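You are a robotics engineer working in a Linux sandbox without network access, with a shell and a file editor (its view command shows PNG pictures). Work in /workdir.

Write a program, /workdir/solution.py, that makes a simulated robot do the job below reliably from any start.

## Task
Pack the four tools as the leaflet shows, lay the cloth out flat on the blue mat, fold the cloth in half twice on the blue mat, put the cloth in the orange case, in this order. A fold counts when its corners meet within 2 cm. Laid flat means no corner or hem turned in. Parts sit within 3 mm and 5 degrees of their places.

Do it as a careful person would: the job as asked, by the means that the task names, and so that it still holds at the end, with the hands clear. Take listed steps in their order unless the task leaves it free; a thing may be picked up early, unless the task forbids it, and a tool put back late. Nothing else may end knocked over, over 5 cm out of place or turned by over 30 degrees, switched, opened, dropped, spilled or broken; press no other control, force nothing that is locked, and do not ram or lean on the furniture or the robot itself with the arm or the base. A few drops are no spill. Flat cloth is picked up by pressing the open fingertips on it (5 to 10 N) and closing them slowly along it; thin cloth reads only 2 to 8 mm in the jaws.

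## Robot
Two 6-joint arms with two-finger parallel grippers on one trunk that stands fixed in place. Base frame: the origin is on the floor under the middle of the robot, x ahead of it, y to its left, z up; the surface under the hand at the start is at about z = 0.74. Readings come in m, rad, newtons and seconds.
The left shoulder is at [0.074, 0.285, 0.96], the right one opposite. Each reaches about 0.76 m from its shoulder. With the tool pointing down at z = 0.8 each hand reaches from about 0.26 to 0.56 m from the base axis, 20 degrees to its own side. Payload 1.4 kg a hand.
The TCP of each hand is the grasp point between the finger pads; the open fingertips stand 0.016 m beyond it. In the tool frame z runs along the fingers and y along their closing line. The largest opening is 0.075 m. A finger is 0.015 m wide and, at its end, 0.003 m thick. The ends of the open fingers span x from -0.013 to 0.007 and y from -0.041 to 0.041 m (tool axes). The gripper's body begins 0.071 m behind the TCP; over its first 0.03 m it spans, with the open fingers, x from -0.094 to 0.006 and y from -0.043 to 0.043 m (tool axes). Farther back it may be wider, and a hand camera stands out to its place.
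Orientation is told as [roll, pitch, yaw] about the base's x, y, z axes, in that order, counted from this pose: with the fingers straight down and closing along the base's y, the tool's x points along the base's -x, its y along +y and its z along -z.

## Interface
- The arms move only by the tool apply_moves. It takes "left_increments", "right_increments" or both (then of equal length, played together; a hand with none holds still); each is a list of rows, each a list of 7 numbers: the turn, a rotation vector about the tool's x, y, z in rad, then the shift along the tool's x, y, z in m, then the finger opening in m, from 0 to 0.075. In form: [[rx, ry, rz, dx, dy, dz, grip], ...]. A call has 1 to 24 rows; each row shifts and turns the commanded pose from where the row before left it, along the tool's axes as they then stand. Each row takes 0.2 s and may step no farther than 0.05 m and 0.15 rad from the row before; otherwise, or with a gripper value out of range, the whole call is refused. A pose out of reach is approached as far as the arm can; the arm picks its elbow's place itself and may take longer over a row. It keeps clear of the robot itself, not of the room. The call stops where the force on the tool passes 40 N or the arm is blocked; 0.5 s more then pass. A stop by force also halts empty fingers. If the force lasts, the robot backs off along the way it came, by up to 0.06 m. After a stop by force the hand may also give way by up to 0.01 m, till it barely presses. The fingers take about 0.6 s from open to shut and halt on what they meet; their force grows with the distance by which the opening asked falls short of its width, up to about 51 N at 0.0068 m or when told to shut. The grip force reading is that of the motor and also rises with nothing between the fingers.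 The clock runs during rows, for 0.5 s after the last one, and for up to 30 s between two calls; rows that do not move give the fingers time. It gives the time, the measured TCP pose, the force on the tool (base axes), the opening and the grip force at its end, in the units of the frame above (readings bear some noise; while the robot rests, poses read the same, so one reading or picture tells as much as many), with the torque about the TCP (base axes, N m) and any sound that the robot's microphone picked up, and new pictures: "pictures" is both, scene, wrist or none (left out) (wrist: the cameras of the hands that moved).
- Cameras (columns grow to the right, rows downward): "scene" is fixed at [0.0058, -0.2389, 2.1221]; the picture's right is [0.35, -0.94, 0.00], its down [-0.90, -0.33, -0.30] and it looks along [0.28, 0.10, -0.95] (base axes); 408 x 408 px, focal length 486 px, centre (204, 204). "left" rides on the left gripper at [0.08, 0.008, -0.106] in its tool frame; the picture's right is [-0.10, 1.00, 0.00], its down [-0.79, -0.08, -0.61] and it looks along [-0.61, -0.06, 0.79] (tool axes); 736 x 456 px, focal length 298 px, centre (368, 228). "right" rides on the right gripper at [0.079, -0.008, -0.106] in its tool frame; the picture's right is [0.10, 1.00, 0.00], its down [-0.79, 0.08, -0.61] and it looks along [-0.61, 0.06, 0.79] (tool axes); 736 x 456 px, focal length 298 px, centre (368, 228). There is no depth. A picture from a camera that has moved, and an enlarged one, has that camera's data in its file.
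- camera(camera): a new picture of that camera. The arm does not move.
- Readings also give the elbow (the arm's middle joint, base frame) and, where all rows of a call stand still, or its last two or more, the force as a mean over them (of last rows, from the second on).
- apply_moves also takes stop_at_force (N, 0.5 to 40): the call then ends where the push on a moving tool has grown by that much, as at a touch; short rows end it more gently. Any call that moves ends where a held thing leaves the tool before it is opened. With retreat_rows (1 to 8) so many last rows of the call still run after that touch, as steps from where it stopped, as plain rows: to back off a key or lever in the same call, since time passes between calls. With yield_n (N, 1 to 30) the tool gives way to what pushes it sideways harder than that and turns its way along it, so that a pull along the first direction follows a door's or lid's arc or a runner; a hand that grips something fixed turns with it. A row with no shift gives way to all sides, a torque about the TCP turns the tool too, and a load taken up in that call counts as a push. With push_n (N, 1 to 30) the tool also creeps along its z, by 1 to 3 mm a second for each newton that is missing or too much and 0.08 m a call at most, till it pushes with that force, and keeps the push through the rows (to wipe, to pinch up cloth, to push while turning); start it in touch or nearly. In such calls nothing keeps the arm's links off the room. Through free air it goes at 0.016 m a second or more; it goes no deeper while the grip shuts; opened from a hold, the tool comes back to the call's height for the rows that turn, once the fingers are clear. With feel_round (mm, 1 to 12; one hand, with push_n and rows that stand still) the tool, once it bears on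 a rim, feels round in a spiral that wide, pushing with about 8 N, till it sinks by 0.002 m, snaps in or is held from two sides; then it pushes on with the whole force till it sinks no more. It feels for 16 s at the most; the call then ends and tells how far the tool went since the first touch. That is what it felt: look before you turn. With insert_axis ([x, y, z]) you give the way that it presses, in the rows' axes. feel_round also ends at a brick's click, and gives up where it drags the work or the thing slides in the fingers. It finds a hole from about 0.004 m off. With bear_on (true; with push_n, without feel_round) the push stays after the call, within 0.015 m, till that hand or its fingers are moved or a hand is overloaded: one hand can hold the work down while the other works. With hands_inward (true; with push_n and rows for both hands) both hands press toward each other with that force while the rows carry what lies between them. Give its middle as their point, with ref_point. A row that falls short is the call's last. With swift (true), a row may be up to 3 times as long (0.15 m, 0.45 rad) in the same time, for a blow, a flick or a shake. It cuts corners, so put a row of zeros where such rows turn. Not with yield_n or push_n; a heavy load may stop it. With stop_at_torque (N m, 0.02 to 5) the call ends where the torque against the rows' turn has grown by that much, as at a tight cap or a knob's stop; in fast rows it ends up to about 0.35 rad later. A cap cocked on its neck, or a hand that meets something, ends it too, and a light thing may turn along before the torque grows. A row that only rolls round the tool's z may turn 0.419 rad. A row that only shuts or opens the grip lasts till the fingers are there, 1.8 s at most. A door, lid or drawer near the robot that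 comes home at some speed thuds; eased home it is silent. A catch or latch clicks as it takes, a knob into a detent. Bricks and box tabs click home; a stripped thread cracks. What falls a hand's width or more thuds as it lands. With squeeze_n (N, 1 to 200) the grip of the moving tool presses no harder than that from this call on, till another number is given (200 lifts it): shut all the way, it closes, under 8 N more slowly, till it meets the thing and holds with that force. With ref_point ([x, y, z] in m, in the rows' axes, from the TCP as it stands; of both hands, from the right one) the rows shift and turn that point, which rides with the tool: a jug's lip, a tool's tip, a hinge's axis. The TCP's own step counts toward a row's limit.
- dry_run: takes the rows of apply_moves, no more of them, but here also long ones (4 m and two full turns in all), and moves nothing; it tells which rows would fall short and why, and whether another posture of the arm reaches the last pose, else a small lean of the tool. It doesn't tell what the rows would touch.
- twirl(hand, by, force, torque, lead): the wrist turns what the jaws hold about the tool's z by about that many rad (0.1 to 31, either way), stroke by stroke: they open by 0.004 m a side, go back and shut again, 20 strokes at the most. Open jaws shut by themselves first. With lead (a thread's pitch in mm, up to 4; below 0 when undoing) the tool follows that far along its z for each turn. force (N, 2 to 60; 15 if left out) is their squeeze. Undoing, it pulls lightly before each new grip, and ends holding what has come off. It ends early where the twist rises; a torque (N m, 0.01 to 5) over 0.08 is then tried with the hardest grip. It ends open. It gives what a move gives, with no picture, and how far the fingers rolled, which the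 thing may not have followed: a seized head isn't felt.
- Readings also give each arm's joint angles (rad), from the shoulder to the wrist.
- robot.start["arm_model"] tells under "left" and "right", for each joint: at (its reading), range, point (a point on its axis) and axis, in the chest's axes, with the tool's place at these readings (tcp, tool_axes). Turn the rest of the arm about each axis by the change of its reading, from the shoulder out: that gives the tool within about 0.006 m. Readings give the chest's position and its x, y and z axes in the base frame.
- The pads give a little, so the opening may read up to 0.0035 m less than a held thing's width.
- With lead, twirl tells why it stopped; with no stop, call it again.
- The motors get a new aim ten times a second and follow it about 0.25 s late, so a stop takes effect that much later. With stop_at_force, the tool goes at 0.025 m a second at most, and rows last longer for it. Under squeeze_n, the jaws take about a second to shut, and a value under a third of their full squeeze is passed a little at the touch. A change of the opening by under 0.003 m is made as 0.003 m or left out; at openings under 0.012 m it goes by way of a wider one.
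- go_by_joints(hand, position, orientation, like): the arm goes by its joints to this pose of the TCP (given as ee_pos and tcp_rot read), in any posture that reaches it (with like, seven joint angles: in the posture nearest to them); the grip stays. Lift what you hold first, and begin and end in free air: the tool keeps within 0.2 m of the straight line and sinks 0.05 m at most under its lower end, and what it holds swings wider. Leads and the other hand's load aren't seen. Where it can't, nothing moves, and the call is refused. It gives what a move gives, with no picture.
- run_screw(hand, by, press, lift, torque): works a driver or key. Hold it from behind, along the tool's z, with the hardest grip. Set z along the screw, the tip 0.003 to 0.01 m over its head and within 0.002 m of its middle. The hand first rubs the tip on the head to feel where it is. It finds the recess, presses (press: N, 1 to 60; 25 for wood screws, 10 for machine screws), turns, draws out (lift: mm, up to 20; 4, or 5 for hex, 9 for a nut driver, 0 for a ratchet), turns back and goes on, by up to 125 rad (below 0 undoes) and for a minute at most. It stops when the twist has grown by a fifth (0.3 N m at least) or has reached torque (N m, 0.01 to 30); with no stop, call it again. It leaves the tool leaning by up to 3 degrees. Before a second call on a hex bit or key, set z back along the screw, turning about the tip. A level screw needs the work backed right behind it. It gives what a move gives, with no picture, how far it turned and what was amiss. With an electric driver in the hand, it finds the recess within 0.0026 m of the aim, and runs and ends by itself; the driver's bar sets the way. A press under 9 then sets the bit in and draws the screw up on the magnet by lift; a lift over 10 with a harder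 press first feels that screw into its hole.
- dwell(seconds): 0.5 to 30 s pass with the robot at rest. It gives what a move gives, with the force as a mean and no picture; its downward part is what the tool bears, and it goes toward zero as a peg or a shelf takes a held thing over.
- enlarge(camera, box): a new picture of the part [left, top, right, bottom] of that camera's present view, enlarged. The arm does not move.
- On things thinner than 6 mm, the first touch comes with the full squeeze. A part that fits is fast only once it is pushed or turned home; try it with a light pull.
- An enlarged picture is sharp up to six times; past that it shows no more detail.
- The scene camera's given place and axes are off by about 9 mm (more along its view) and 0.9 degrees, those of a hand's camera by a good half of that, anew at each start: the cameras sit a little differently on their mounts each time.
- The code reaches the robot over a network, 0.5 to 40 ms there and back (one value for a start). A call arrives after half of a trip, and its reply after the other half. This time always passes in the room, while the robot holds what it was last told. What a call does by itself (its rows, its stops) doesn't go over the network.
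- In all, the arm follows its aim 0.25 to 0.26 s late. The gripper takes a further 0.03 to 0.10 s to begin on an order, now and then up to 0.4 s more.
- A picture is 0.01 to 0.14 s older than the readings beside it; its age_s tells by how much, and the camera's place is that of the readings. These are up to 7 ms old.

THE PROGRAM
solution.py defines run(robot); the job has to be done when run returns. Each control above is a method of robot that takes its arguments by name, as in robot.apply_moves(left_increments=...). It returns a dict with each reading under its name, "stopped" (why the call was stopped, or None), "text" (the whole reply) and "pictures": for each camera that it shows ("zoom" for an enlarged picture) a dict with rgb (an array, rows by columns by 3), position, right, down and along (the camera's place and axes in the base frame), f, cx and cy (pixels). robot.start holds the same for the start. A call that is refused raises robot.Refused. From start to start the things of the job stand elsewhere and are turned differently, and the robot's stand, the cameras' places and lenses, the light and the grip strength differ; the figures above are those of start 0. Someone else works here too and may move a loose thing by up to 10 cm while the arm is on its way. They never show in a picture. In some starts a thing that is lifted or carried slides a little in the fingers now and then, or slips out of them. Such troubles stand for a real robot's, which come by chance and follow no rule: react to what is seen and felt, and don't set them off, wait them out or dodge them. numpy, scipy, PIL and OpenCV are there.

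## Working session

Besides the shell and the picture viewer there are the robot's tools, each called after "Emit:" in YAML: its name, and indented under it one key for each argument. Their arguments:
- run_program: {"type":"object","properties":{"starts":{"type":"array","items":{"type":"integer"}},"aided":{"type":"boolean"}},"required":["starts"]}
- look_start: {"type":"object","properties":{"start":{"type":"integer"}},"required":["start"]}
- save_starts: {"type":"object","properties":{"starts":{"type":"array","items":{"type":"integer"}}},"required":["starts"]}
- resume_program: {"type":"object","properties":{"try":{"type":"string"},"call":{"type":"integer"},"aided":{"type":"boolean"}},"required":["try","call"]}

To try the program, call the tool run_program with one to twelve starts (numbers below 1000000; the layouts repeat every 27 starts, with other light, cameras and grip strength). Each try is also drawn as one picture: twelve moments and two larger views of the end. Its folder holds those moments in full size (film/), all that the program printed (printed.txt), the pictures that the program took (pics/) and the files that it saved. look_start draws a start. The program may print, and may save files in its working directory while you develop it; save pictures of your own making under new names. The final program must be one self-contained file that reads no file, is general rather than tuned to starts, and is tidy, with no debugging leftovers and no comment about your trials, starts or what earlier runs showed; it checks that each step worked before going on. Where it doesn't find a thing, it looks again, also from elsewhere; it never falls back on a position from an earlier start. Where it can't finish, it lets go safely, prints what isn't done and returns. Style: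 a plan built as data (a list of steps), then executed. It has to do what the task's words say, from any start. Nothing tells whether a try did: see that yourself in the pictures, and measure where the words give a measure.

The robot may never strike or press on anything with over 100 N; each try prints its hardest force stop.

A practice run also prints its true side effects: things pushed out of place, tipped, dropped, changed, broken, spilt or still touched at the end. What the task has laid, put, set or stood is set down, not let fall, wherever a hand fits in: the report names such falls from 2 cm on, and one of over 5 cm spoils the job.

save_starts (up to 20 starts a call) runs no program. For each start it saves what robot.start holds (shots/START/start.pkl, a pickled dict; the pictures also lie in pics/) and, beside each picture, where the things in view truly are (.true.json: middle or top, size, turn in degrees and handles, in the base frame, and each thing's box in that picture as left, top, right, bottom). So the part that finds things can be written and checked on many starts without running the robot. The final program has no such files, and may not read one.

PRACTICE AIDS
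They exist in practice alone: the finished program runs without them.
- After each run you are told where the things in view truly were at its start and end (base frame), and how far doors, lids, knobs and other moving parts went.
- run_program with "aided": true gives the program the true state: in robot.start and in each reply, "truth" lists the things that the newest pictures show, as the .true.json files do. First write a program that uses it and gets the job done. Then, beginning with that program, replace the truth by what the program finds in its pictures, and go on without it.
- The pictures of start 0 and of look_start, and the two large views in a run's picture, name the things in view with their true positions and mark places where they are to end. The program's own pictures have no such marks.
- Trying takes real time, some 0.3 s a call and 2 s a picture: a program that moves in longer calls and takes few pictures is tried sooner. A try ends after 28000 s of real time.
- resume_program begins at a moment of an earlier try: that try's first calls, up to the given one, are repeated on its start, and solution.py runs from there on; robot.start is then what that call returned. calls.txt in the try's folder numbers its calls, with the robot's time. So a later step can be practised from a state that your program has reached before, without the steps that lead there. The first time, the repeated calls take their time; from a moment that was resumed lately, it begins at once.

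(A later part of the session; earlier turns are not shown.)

```bash
cd /workdir/dev; wc -l src/*.py; ls ../runs | tail -5
```

```text
    80 src/05_dbg.py
   192 src/10_geometry.py
    84 src/15_shapes.py
   237 src/20_vision.py
   133 src/30_arm.py
   335 src/40_rig.py
   201 src/50_things.py
   124 src/52_bench.py
   276 src/55_packing.py
   146 src/60_sheet.py
   552 src/70_cloth.py
   223 src/75_fold.py
    46 src/80_plan.py
  2629 total
056_start125
056_start127
056_start129
056_start130
056_start133
```

```bash
cd /workdir/dev; cat src/70_cloth.py
```

```text
# ------------------------------------------------------- handling the cloth

HEM = 0.008
WIDE, FIRM = 0.044, 18.0
PINCH_TRIES = ((0.042, FIRM), (WIDE, FIRM), (0.052, FIRM))
# Places (x, y to the hand's side, z) and headings from which the hands watch a mat whose middle is at x = 0.41.
WATCHES = ((0.285, 0.115, 1.0, 0.0), (0.50, 0.14, 0.92, -1.5))


class Pinch:
    """A place to take the cloth, closing along a line give or take play.

    From a side, the outer finger stands just inside spot and does all the closing; else spot is their middle.
    The fingers may stand up to leeway from there so as to be wholly on the cloth.
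    """

    def __init__(self, hand, spot, closing, wide_side=(0, 0), from_side=False, play=0.5, leeway=0.012, tilt=0.0):
        self.hand, self.spot, self.closing, self.wide_side = hand, spot, closing, np.asarray(wide_side)
        self.from_side, self.play, self.leeway, self.tilt = from_side, play, leeway, tilt

    def middle(self, width):
        return self.spot + self.from_side * self.closing * (width / 2 + HEM)

    def pose(self, middle, heading, tilt):
        R = aim(heading, tilt)
        return at(np.broadcast_to(middle, R.shape[:-2] + (2,)), MAT_Z + TOE * np.abs(np.sin(tilt))) - TIP * R[..., 2], R

    def draw(self, R, width):
        """The hand's shift while it closes, which leaves the inner finger and the cloth under it at rest."""
        return self.from_side * np.sign(R[..., :2, 1] @ self.closing)[..., None] * R[..., 1] * width / 2

    def awkwardness(self, heading, tilt):
        turn = wrap(heading - bearing(left_of(self.closing)), np.pi)
        return (0.4 * (turn / self.play) ** 2 + (tilt - self.tilt) ** 2
                + 0.5 * (norm(self.wide_side) - along(heading) @ self.wide_side))


def plan_pinches(rig, sheet, pinches, width=PINCH_TRIES[0][0], stroke=(0.0, 0.0), force=10.0):
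    """Poses by hand for one pinch or for two at once; None if there is no room for them."""
    middles = [pinch.middle(width) for pinch in pinches]

    def poses(angles):
        return {pinch.hand: pinch.pose(middles[k], *parts(angles[..., k, :])) for k, pinch in enumerate(pinches)}

    def lack(angles):
        postures, commands = {}, {}
        for pinch, (p, R) in zip(pinches, poses(angles).values()):
            arm = rig.arms[pinch.hand]
            q = arm.joints_for(np.array([p + 0.035 * UP, p, p + pinch.draw(R, width) + at(stroke, 0.0)]), R)
            postures[pinch.hand], commands[pinch.hand] = q, np.concatenate([q[:1], arm.strained(q[1:], -force * UP)])
        return rig.lack(postures, width, gap=0.014, slack=0.05, commands=commands).max(0)

    def cost(angles):
        return 6 * lack(angles) ** 2 + sum(pinch.awkwardness(*parts(angles[..., k, :])) for k, pinch in enumerate(pinches))

    choices = [[(bearing(pinch.closing) + side * np.pi / 2, tilt) for side in (-1, 1) for tilt in (-0.45, -0.2, 0, 0.2, 0.45)]
               for pinch in pinches]
    best = minimise(cost, list(itertools.product(*choices)), [[pinch.play, 0.2] for pinch in pinches], count=60)
    middles = [middle + sheet.footing(pose, width, pinch.leeway)
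               for middle, pinch, pose in zip(middles, pinches, poses(best).values())]
    if lack(best) > 0.6:
        best = minimise(cost, [best], 0.08, rounds=3, count=60)
    DBG.log("plan", np.round(np.degrees(best)).tolist(), round(lack(best), 2), round(cost(best), 2))  #dbg
    return poses(best) if lack(best) < 0.8 and cost(best) < 7 else None


def press_down(rig, poses, newtons, exactly=False):
    """From just above, set the fingertips down at poses and press; exactly, by trial touches that show how far they miss."""
    def pressing(force):
        return {hand: (*rig.arms[hand].pressing(p - misses[hand], R, force), None) for hand, (p, R) in poses.items()}

    def descent():
        return [{hand: (p - misses[hand] + height * UP, R, None) for hand, (p, R) in poses.items()}
                for height in (0.014, 0.004)] + [pressing(3.0)]

    misses, stops = dict.fromkeys(poses, np.zeros(3)), None
    for _ in range(2 * exactly):
        rig.trace(descent(), step=0.02, rest=1)
        errors = {hand: at(rig.arms[hand].pose[0] - p, 0.0) for hand, (p, R) in poses.items()}
        DBG.log("touch", {h: np.round(e[:2] * 1000, 1).tolist() for h, e in errors.items()})  #dbg
        if max(map(norm, errors.values())) < 0.0023:
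            stops = []
            break
        misses = {hand: misses[hand] + 0.9 * np.clip(errors[hand], -0.012, 0.012) for hand in poses}
    rig.trace((descent() if stops is None else stops) + [pressing(newtons)], step=0.02, rest=1)
    DBG.log("pressed", newtons, {h: np.round((rig.arms[h].pose[0] - poses[h][0]) * 1000).tolist() for h in poses})  #dbg


def close_on_cloth(rig, poses, draws, width, force):
    """Shut the pressing fingers; if the robot stops, press again before going on."""
    def pressing(shares, grip):
        return {hand: (*rig.arms[hand].pressing(p + shares[hand] * draws[hand], R, force, 100 * draws[hand]), grip)
                for hand, (p, R) in poses.items()}

    poses = {hand: (at(rig.arms[hand].pose[0], p[2]), R) for hand, (p, R) in poses.items()}
    for _ in range(3):
        rows = 1 + int(max(rig.arms[hand].grip for hand in poses) / 0.0065) * any(draw.any() for draw in draws.values())
        if rig.trace([pressing(dict.fromkeys(poses, 1.0), 0.0)], rows=rows, rest=2):
            break
        rig.trace([pressing({hand: 1 - rig.arms[hand].grip / width for hand in poses}, None)], rows=2)
    DBG.log("shut", {h: (rig.arms[h].opening, np.round((rig.arms[h].pose[0] - poses[h][0] - draws[h]) * 1000).tolist()) for h in poses})  #dbg


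def take_cloth(rig, sheet, pinches, tries=PINCH_TRIES, exactly=False):
    """Pinch the cloth and lift it a little."""
    for width, force in tries:
        poses = plan_pinches(rig, sheet, pinches, width, force=force)
        if poses is None:
            break
        rig.travel({hand: (p + 0.035 * UP, R, width) for hand, (p, R) in poses.items()}, rest=1)
        sheet = sheet.trimmed([rig.look(hand, learn=False) for hand in poses], 0.94 if exactly else 0.5)
        for pinch in pinches:
            p, R = poses[pinch.hand]
            poses[pinch.hand] = p + at(sheet.footing((p, R), width, pinch.leeway), 0.0), R
        press_down(rig, poses, force, exactly)
        close_on_cloth(rig, poses, {pinch.hand: pinch.draw(poses[pinch.hand][1], width) for pinch in pinches}, width, force)
        rig.shift(poses, 0.025 * UP, step=0.02, rest=1)
        DBG.log("PINCH", width, {h: (rig.arms[h].opening, np.round(np.degrees(attitude(R)[:2])).tolist(), np.round(p[:2], 3).tolist()) for h, (p, R) in poses.items()})  #dbg
        pinches = [pinch for pinch in pinches if not rig.arms[pinch.hand].holding]
        if not pinches:
            return
    raise Trouble("the cloth could not be pinched")


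def carry_cloth(rig, stops, **options):
    """Take the cloth through stops of {hand: (fingertips, heading)}."""
    rig.carry([{hand: (tip, (heading, 0, 0)) for hand, (tip, heading) in stop.items()} for stop in stops], **options)
    if not all(rig.arms[hand].holding for hand in stops[0]):
        raise Trouble("the cloth slipped out of the fingers")


def run_up(rig, end, way, depth):
    """Where the hands begin to draw out a hanging cloth along the base's x axis."""
    return np.array([np.clip(end[0] - way[0] * (depth + 0.06), 0.235, rig.mat[0] + 0.21), end[1]])


def lay_out(rig, depth, start, end, across, doubled=False):
    """Let the cloth hang to a depth between the hands, and draw it out while their middle goes from start to end.

    The left hand ends to the across side. A doubled cloth is lifted clear before it is moved; any other is pulled taut.
    """
    def hands_line():
        return (rig.arms["left"].tip - rig.arms["right"].tip)[:2]

    def stop(point, span, share=1.0):
        half = at(along(bearing(line) + share * turn) * span / 2, 0.0)
        return {hand: (point + SIDE[hand] * half, headings[hand] + share * turn) for hand in SIDE}

    middle, line = (rig.arms["left"].tip + rig.arms["right"].tip) / 2, hands_line()
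    turn = wrap(bearing(across) - bearing(line))
    headings = {hand: attitude(arm.pose[1])[0] for hand, arm in rig.arms.items()}
    span, top, floor, stops = norm(line), MAT_Z + depth + 0.045, 0.024, []
    if doubled:
        span, middle[2], floor = span + 0.004, top - 0.015, 0.011
        stops = [stop(middle, span, 0.0)]
    for u in np.linspace(0.15, 1, 6):
        point = at(middle[:2] + (start - middle[:2]) * u ** 2, middle[2] + (top - middle[2]) * np.sin(u * np.pi / 2))
        stops.append(stop(point, span, min(1.0, 1.3 * u)))
    carry_cloth(rig, stops, rest=2)
    for _ in range(0 if doubled else 4):
        span = norm(hands_line()) + 0.055
        carry_cloth(rig, [stop(at(start, top), span)], step=0.012, rest=1)
        DBG.log("stretch", round(span, 3), round(norm(hands_line()), 3))  #dbg
        if span - norm(hands_line()) > 0.024 or span > 1.4 * CLOTH:
            span = norm(hands_line()) + 0.016
            break
    DBG.cloth("hung")  #dbg
    carry_cloth(rig, [stop(at(start + share * (end - start), MAT_Z + z), span) for share, z in (
        (0.0, depth + 0.02), (0.3, 0.72 * depth), (0.6, 0.36 * depth + floor / 3), (0.87, floor + 0.006), (1.0, floor))],
        step=0.028)
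    DBG.cloth("laid")  #dbg
    return norm(hands_line())


def topple_ridge(rig, hands, outward, **options):
    """Open so that the inner finger stays and then brushes the pinched ridge over."""
    rig.shift(hands, at(0.02 * outward, 0.003), grip=0.04, rows=4, rest=1, **options)
    rig.shift(hands, at(0.025 * outward, 0.006), at(0.03 * outward, 0.06), step=0.018, **options)
    DBG.cloth("released")  #dbg


def press_hem_flat(rig, sheet, outward, width=0.046, force=6.0):
    """Set the pinched corners down, press them, and open while drawing them outward."""
    stroke = (width / 2 + 0.012) * outward
    starts = {hand: arm.tip[:2] - 0.012 * outward for hand, arm in rig.arms.items()}
    poses = plan_pinches(rig, sheet, [Pinch(hand, start + stroke, outward, -8 * rig.arms[hand].pose[1][:2, 0], play=0.6, leeway=0.0)
                                      for hand, start in starts.items()], width)
    if poses is None:
        return topple_ridge(rig, SIDE, outward)
    rig.trace([{hand: (*rig.arms[hand].pressing(p - at(stroke, 0.0), R, force), 0.0) for hand, (p, R) in poses.items()}],
              step=0.012, rest=1)
    rig.trace([{hand: (*rig.arms[hand].pressing(p, R, force, 2.0 * outward), width) for hand, (p, R) in poses.items()}],
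              rows=8, rest=2)
    rig.shift(SIDE, 0.06 * UP, step=0.025)
    DBG.cloth("released")  #dbg


def unpinch(rig, width=0.044):
    """Set pinched ridges down and spread them again."""
    poses = {hand: arm.pressing(arm.pose[0] + (MAT_Z + 0.004 - arm.tip[2]) * UP, arm.pose[1], 5.0)
             for hand, arm in rig.arms.items() if arm.holding}
    if poses:
        rig.trace([{hand: (*pose, None) for hand, pose in poses.items()}], step=0.015)
        rig.trace([{hand: (*pose, width) for hand, pose in poses.items()}], rows=5, rest=1)
        rig.shift(poses, 0.05 * UP)


def lift_hands(rig, hands):
    for hand in hands:
        if rig.arms[hand].tip[2] < MAT_Z + 0.05:
            rig.shift([hand], (MAT_Z + 0.085 - rig.arms[hand].tip[2]) * UP)


def put_cloth_down(rig):
    """Lower whatever the hands still hold of the cloth onto the mat, and let go."""
    rig.recover()
    holding = {hand: arm for hand, arm in rig.arms.items() if arm.holding}
    lift_hands(rig, [hand for hand in SIDE if hand not in holding])
    if any(arm.tip[2] > MAT_Z + 0.05 for arm in holding.values()):
        for hand in SIDE.keys() - holding:
            rig.park(hand)
        middle = np.mean([arm.tip[:2] for arm in holding.values()], 0)
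        shift = site_on_mat(rig, np.maximum(middle, [0.36, -1.0]), 0.1) - middle
        rig.carry([{hand: (arm.tip + share * at(shift, MAT_Z + 0.02 - arm.tip[2]), (attitude(arm.pose[1])[0], 0, 0))
                    for hand, arm in holding.items()} for share in (0.25, 0.5, 0.75, 1.0)])
    unpinch(rig)


def patch_of_table(middle, half_x, half_y):
    spots = at(middle, MAT_Z) + box(np.linspace(-half_x, half_x, 5), np.linspace(-half_y, half_y, 5), (0,))
    return spots[spots[:, 0] > 0.19]


def complete_sheet(rig, views, hands):
    """The cloth's outline, with more views of whatever part of it is hidden."""
    sheet = Sheet(views)
    for _ in range(2):
        if len(sheet.hidden) < 12:
            break
        spots = at(sheet.hidden[::len(sheet.hidden) // 12], MAT_Z)
        hand = min(hands, key=lambda h: norm(spots.mean(0) - shoulder(h)))
        sheet = Sheet(sheet.views + [rig.survey(hand, spots, (0.25, 0.45), upright=2)])
    return sheet


def watch_mat(rig):
    """The cloth's outline as both hands see it from above the mat's near side and from above its far corners."""
    views = []
    for x, aside, z, heading in sorted(WATCHES, key=lambda watch: abs(watch[0] - rig.arms["left"].tip[0])):
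        x += (rig.mat[0] - 0.41) * 3 * (x - 0.285)
        wishes = {hand: ([x, 0.8 * rig.mat[1] + side * aside, z], (side * heading, 0, 0)) for hand, side in SIDE.items()}
        poses, _ = rig.posed(wishes, {hand: (None, aim(*angles)) for hand, (_, angles) in wishes.items()}, OPEN, gap=0.03)
        rig.travel({hand: (*pose, None) for hand, pose in poses.items()}, rest=1)
        views += [rig.look(hand) for hand in SIDE]
    try:
        return complete_sheet(rig, views, SIDE)
    except Trouble:
        return find_cloth(rig)


def watch_patch(rig, hand, patch):
    """The cloth's outline on a patch of the table, from two sides."""
    view = rig.survey(hand, patch, (0.25, 0.45), upright=2)
    return Sheet([view, rig.survey(hand, patch, (0.25, 0.45), upright=2, away_from=[view.p])])


def find_cloth(rig):
    """Look for the cloth beside the mat, on it and in the case."""
    for shift in ([0.0, 0.33], [0.0, 0.05], [-0.05, -0.28], [0.1, 0.45], [-0.05, 0.55]):
        hand = "left" if shift[1] > 0 else "right"
        rig.park(OTHER[hand])
        view = rig.survey(hand, patch_of_table(rig.mat[:2] + shift, 0.15, 0.17), (0.3, 0.5), upright=2)
        try:
            rough = Sheet([view])
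        except Trouble:
            continue
        spots = at(rough.rim[::len(rough.rim) // 20], MAT_Z)
        return complete_sheet(rig, [view, rig.survey(hand, spots, (0.3, 0.5), upright=2, away_from=[view.p])], [hand])
    raise Trouble("the cloth is nowhere to be seen")


# -------------------------------------------------------- spreading the cloth

def site_on_mat(rig, wanted, half, margin=0.022):
    """The place nearest to a wanted one at which a thing of some half size lies on the mat."""
    play = np.maximum(MAT_HALF - half - margin, 0)
    return np.clip(wanted, rig.mat[:2] - play, rig.mat[:2] + play)


def cloth_site(rig):
    return site_on_mat(rig, [0.40, max(0.0, 0.02 + rig.mat[1] / 2)], CLOTH / 2)


def hem_pinch(hand, corner, other_end, inward, doubled, clear=False):
    """A pinch at one end of an edge whose ridge runs along that edge.

    Farther in, it takes only the top layer of a doubled cloth; clear of the corner, it does not curl that.
    """
    deep = 0.022 * (doubled and corner.angle > 1.15)
    way = unit(other_end - corner.point)
    spot = corner.point + (0.042 if clear and corner.flaw < 1.5 else 0.014 + deep) * way + deep * inward
    return Pinch(hand, spot, inward, 0.3 * way, from_side=True, leeway=0.024)


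def lay_by_hem(rig, sheet, way):
    """Lay the cloth, held at both ends of an edge, a little beyond its site. Gives the side that trailed."""
    hem, site = 0.048, cloth_site(rig)
    site[0] = np.clip(site[0] + 0.04 * way[0], 0.36, 0.44)
    end = site + way * (CLOTH / 2 - hem - 0.012)
    lay_out(rig, CLOTH - hem, run_up(rig, end, way, CLOTH - hem), end, left_of(AHEAD))
    press_hem_flat(rig, sheet, way)
    return -way


def fetch_cloth(rig, sheet):
    """Lift the cloth straight up from in or beside the case, and draw it out on the mat."""
    rig.park("left")
    spots = sheet.spots(sheet.mask)[::20]
    room = np.min([block.distance(at(spots, MAT_Z + 0.01)) for block in rig.blocks[CASE.name]], 0)
    spot = spots[np.minimum(room - 0.03, sheet.depth(spots) - 0.01).argmax()]
    take_cloth(rig, sheet, [Pinch("right", spot, left_of(AHEAD), 0.5 * AHEAD, play=1.5)])
    x, y = 0.36, rig.mat[1]
    carry_cloth(rig, [{"right": (tip, 0.3)} for tip in (at(spot, 0.9), at(spot, 1.0), (0.34, spot[1], 1.14), (x, y - 0.1, 1.14),
                                                       (x, y - 0.03, 0.98), (x, y + 0.08, 0.8))])
    put_cloth_down(rig)


def open_crumple(rig, sheet, tried):
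    """Find an edge of a crumpled cloth and lay it out by that edge. Gives the side that trailed.

    Drawn out by a tip, the cloth ends in a corner; spread between tip and corner, a third corner trails.
    """
    rig.park("right")
    tips = sorted(sheet.corners(), key=lambda c: min(c.flaw, 0.9 + 0.5 * c.angle) - 8 * norm(c.point - sheet.middle)
                  + sum(norm(c.point - spot) < 0.03 for spot in tried))
    pinches = (Pinch("left", tip.point + 0.02 * tip.inward, left_of(tip.inward), -0.3 * tip.inward, play=1.0) for tip in tips)
    pinch = next((pinch for pinch in pinches if plan_pinches(rig, sheet, [pinch])), None)
    if pinch is None:
        raise Trouble("no tip of the cloth is in reach")
    tried.append(pinch.spot)
    take_cloth(rig, sheet, [pinch], ((0.040, 10.0),) + PINCH_TRIES[1:])
    left, y = rig.arms["left"], max(rig.mat[1] - 0.17, -0.13)
    heading = attitude(left.pose[1])[0]
    carry_cloth(rig, [{"left": stop} for stop in (
        (at(left.tip, 0.86), heading), ((0.18 + left.tip[0] / 2, left.tip[1], 1.02), heading / 2),
        ((0.36, (left.tip[1] + y) / 2, 1.13), 0.0), ((0.33, y + 0.04, 1.16), -0.3), ((0.32, y, 1.15), -0.4))], rest=2)
    carry_cloth(rig, [{"left": stop} for stop in (
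        ((0.34, y + 0.07, 1.09), -0.2), ((0.38, y + 0.19, 0.99), 0.3), ((0.42, y + 0.3, 0.87), 0.8), ((0.45, y + 0.39, 0.77), 1.2))])
    DBG.cloth("drawn")  #dbg

    sheet = watch_patch(rig, "right", patch_of_table([0.35, y + 0.1], 0.09, 0.11))
    tail = Corner(sheet, int(norm(sheet.rim - left.tip[:2]).argmax()))
    side = int(tail.lengths[1] > tail.lengths[0])
    edge = tail.stretches[side]
    spot = edge[min(len(edge) - 8, 25)] if len(edge) > 20 else tail.point
    inward = unit(unit(left.tip[:2] - spot) + (1 - 2 * side) * left_of(unit(edge[-1] - edge[0])))
    take_cloth(rig, sheet, [Pinch("right", spot + 0.02 * inward, left_of(inward), play=1.2, leeway=0.016)])
    y = max(rig.mat[1] + 0.03, 0.02)
    end = np.array([0.30, y])
    span = lay_out(rig, 0.22, run_up(rig, end, -AHEAD, 0.22), end, left_of(AHEAD))
    topple_ridge(rig, ["right"], -AHEAD)

    sheet = watch_patch(rig, "right", patch_of_table([0.46, y], 0.09, 0.13))
    corners = [c for c in sheet.corners() if norm(c.point - left.tip[:2]) > 0.15] or sheet.corners()
    apex = max(corners, key=lambda c: c.point[0] - 0.015 * min(c.flaw, 2) + 0.2 * min(norm(c.point - left.tip[:2]), CLOTH))
    DBG.log("apex", round(span, 3), np.round(apex.point, 3), round(apex.flaw, 1))  #dbg
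    inward = left_of(unit(left.tip[:2] - apex.point))
    take_cloth(rig, sheet, [hem_pinch("right", apex, left.tip[:2], inward, span > 1.12 * CLOTH)])
    return lay_by_hem(rig, sheet, AHEAD)


def likely_edges(sheet, trailing):
    """Pairs of corners, with the cloth on their left, likeliest to be the ends of an edge first; not the one just held."""
    hindmost = (sheet.rim @ trailing).max()
    edges = []
    for first, second in itertools.permutations(sheet.corners(), 2):
        ends = np.array([first.point, second.point])
        length, inward = norm(ends[1] - ends[0]), left_of(unit(ends[1] - ends[0]))
        beyond = ((ends[0] - sheet.rim) @ inward).max()
        doubt = (2 * abs(length - CLOTH) + 1.2 * beyond + 0.02 * (min(first.flaw, 2.5) + min(second.flaw, 2.5))
                 + 0.1 * (hindmost - ends @ trailing).sum() + 0.015 * abs(inward[1]) * (sheet.area > 0.8))
        if length > 0.19 and doubt < 0.3 and inward @ trailing < 0.7:
            edges.append((doubt, first, second))
    return [edge[1:] for edge in sorted(edges, key=lambda edge: edge[0])]


def lay_by_edge(rig, sheet, trailing, doubled):
    """Lift the cloth by both ends of an edge and lay it on its site. Gives the side that trailed, or None."""
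    for ends in likely_edges(sheet, trailing)[:4]:
        inward = left_of(unit(ends[1].point - ends[0].point))
        shares = [(("right", "left"), AHEAD), (("left", "right"), -AHEAD)][::1 if inward[0] < 0 else -1]
        for hands, way in shares[:1 if abs(inward[0]) > 0.6 else 2]:
            pinches = [hem_pinch(hands[k], ends[k], ends[1 - k].point, inward, doubled, sheet.area > 0.6) for k in (0, 1)]
            if plan_pinches(rig, sheet, pinches, force=FIRM):
                DBG.log("edge", np.round([c.point for c in ends], 3).tolist(), doubled, way[0])  #dbg
                take_cloth(rig, sheet, pinches)
                return lay_by_hem(rig, sheet, way)
    return None


def slide_cloth(rig, sheet, stroke, width=0.07, force=4.5):
    """Press on the edge that faces a way and draw the cloth along, which unrolls what is turned under behind.

    Tells whether the hands had room for it.
    """
    way = unit(stroke)
    right, left = sheet.quad(way)[1:3]
    shares = ({hand: 0.5 + 0.28 * side * np.sign(way[0]) for hand, side in SIDE.items()} if abs(way[0]) > 0.7
              else {"left" if way[1] > 0 else "right": 0.5})
    poses = plan_pinches(rig, sheet, [Pinch(hand, right + share * (left - right) - 0.016 * way, unit(left - right), play=0.4, leeway=0.03)
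                                      for hand, share in shares.items()], width, stroke + 0.02 * way, force)
    DBG.log("slide", np.round(stroke, 3), poses is not None)  #dbg
    if poses is None:
        return False
    rig.travel({hand: (p + 0.035 * UP, R, width) for hand, (p, R) in poses.items()})
    press_down(rig, poses, force)
    rig.trace([{hand: (*rig.arms[hand].pressing(p + at(stroke, 0.0), R, force, 0.9 * force * way), None)
                for hand, (p, R) in poses.items()}], step=0.012, rest=1)
    DBG.log("stroke", round(norm(stroke), 3), [round((rig.arms[h].pose[0] - p)[:2] @ way, 3) for h, (p, R) in poses.items()])  #dbg
    rig.shift(poses, 0.04 * UP, step=0.025)
    DBG.cloth("stroked")  #dbg
    return True


def iron_corner(rig, sheet, corner, width=0.07, force=6.0):
    """Pin the cloth with one finger while the other strokes outward over a corner."""
    inward = unit(sheet.middle - corner)
    for hand in sorted(SIDE, key=lambda hand: norm(corner - shoulder(hand)[:2])):
        pinch = Pinch(hand, corner - 0.034 * inward, inward, from_side=True, leeway=0.0)
        poses = plan_pinches(rig, sheet, [pinch], width, force=force)
        DBG.log("iron", np.round(corner, 3), hand, poses is not None)  #dbg
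        if poses is not None:
            p, R = poses[hand]
            start = p + 0.85 * pinch.draw(R, width)
            rig.travel({hand: (start + 0.035 * UP, R, 0.15 * width)})
            press_down(rig, {hand: (start, R)}, force)
            rig.go(hand, *rig.arms[hand].pressing(p, R, force, -2.0 * inward), width, rows=8, rest=2)
            rig.shift([hand], 0.06 * UP, step=0.025)
            DBG.cloth("ironed")  #dbg
            return


def room_on_mat(rig, sheet, way):
    """How far the cloth can slide along one of the base's axes before it leaves the mat or comes under the trunk."""
    border = place((0, 0, -rig.mat[2]), sheet.rim - rig.mat[:2]) @ way
    room = np.abs(way) @ MAT_HALF - 0.003 - border.max()
    return min(room, sheet.rim[:, 0].min() - 0.195) if way[0] < 0 else room


def unevenness(sheet):
    """How far the outline is from a whole square; up to one, the cloth lies flat."""
    lengths, dents, bulges = sheet.sides()
    return max((1 - sheet.area) / 0.035, (CLOTH - lengths.min()) / 0.014, dents.max() / 0.009, bulges.max() / 0.013,
               -sheet.depth(sheet.square()).min() / 0.009)


def shortfalls(sheet):
    """How much the cloth's outline is too short and too narrow."""
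    square = sheet.square()
    return CLOTH - norm(np.roll(square, -1, 0) - square).reshape(2, 2).mean(0)


def lies_square(sheet):
    """Whether the cloth lies open and along the mat's sides, but for a hem or a corner."""
    lengths, frame = sheet.sides()[0], sheet.frame()
    return (sheet.area > 0.8 and lengths.min() > CLOTH - 0.075 and lengths.max() < CLOTH + 0.03
            and abs(bearing(frame[1] - frame[0])) < 0.3)


def centring_stroke(rig, sheet):
    """The slide that brings a flat cloth onto its site, or None if it lies well there."""
    offset = cloth_site(rig) - sheet.middle
    for way in (AHEAD, -AHEAD, left_of(AHEAD), -left_of(AHEAD)):
        if room_on_mat(rig, sheet, -way) < 0 or offset @ way > 0.045:
            return np.clip(offset @ way + 0.005, 0.025, 0.06) * way
    return None


def smoothing_stroke(rig, sheet, way):
    """The slide that unrolls most: on along a way, or away from a side's hem or from the bluntest corner."""
    square, (_, dents, bulges), (short, narrow) = sheet.square(), sheet.sides(), shortfalls(sheet)
    if narrow > max(short, 0.012):
        way = left_of(AHEAD) * (1 if dents[0] + bulges[0] > dents[2] + bulges[2] else -1)
    elif short < 0.008:
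        way = AHEAD * np.sign(sheet.middle - square[sheet.depth(square).argmin()])
    way = way if room_on_mat(rig, sheet, way) > 0.018 else -way
    DBG.log("smooth", round(short, 3), round(narrow, 3), way)  #dbg
    return min(room_on_mat(rig, sheet, way) + 0.004, 0.055) * way


class Spreading:
    """What has been done to the cloth since it was last a crumple."""

    def __init__(self, rig):
        self.rig, self.tips, self.areas = rig, [], []
        self.trailing = self.way = -AHEAD
        self.just_laid, self.touches = False, []

    def slide(self, sheet, stroke):
        self.just_laid, self.way = False, unit(stroke) if stroke[0] else self.way
        self.touches.append("slide")
        return slide_cloth(self.rig, sheet, stroke)

    def smooth(self, sheet):
        """Slide the cloth and iron its corners by turns: the blunt ones, and those of a hem that has not unrolled."""
        square, hemmed = sheet.square(), shortfalls(sheet)[0] > 0.012
        curled = square[(sheet.depth(square) < -0.007) | hemmed & ((square - sheet.middle) @ self.trailing < 0)]
        if len(curled) == 0 or "slide" not in self.touches[-1:] or unevenness(sheet) > 4:
            return self.slide(sheet, smoothing_stroke(self.rig, sheet, self.way))
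        self.touches.append("iron")
        for corner in curled:
            iron_corner(self.rig, sheet, corner)
        return True

    def lay(self, sheet):
        """Lay the cloth by an edge; where that has led nowhere, start afresh from a tip."""
        areas, hint = self.areas + [sheet.area], self.trailing * self.just_laid
        self.areas, self.just_laid, self.touches, trailing = areas, False, [], None
        if sheet.middle[1] < self.rig.mat[1] - 0.13:
            return fetch_cloth(self.rig, sheet)
        stuck = len(areas) > 3 and sheet.area < min(0.6, max(areas[:-3]) + 0.05)
        if (np.abs(sheet.middle - self.rig.mat[:2]) < MAT_HALF).all() and not stuck:
            trailing = lay_by_edge(self.rig, sheet, hint, len(areas) > 1 and sheet.area < min(0.62, areas[-2] + 0.04))
        if trailing is None:
            self.areas, trailing = [], open_crumple(self.rig, sheet, self.tips)
        self.trailing, self.way, self.just_laid = trailing, trailing, True


def spread_cloth(rig):
    """Lay the cloth out and smooth it, again and again if need be, till its outline is a whole square on the mat."""
    spreading, look = Spreading(rig), find_cloth if rig.sheet is None else watch_mat
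    for turn in range(30):
        try:
            rig.sheet = sheet = look(rig)
            look, touches = watch_mat, len(spreading.touches)
            DBG.checkpoint(sheet_views=[v.n for v in sheet.views], spreading={k: v for k, v in vars(spreading).items() if k != "rig"})  #dbg
            if lies_square(sheet) and unevenness(sheet) < 1 + 0.3 * (touches > 3) + max(turn - 14, 0) / 25:
                stroke = centring_stroke(rig, sheet)
                if stroke is None:
                    DBG.log("FLAT"); DBG.cloth("flat")  #dbg
                    return
                helped = touches < 9 and spreading.slide(sheet, stroke)
            else:
                helped = lies_square(sheet) and touches < (6 if unevenness(sheet) < 3 else 3) and spreading.smooth(sheet)
            if not helped:
                spreading.lay(sheet)
        except Trouble as trouble:
            DBG.log("TROUBLE", trouble, where(trouble))  #dbg
            put_cloth_down(rig)
    raise Trouble("the cloth does not lie flat")
```

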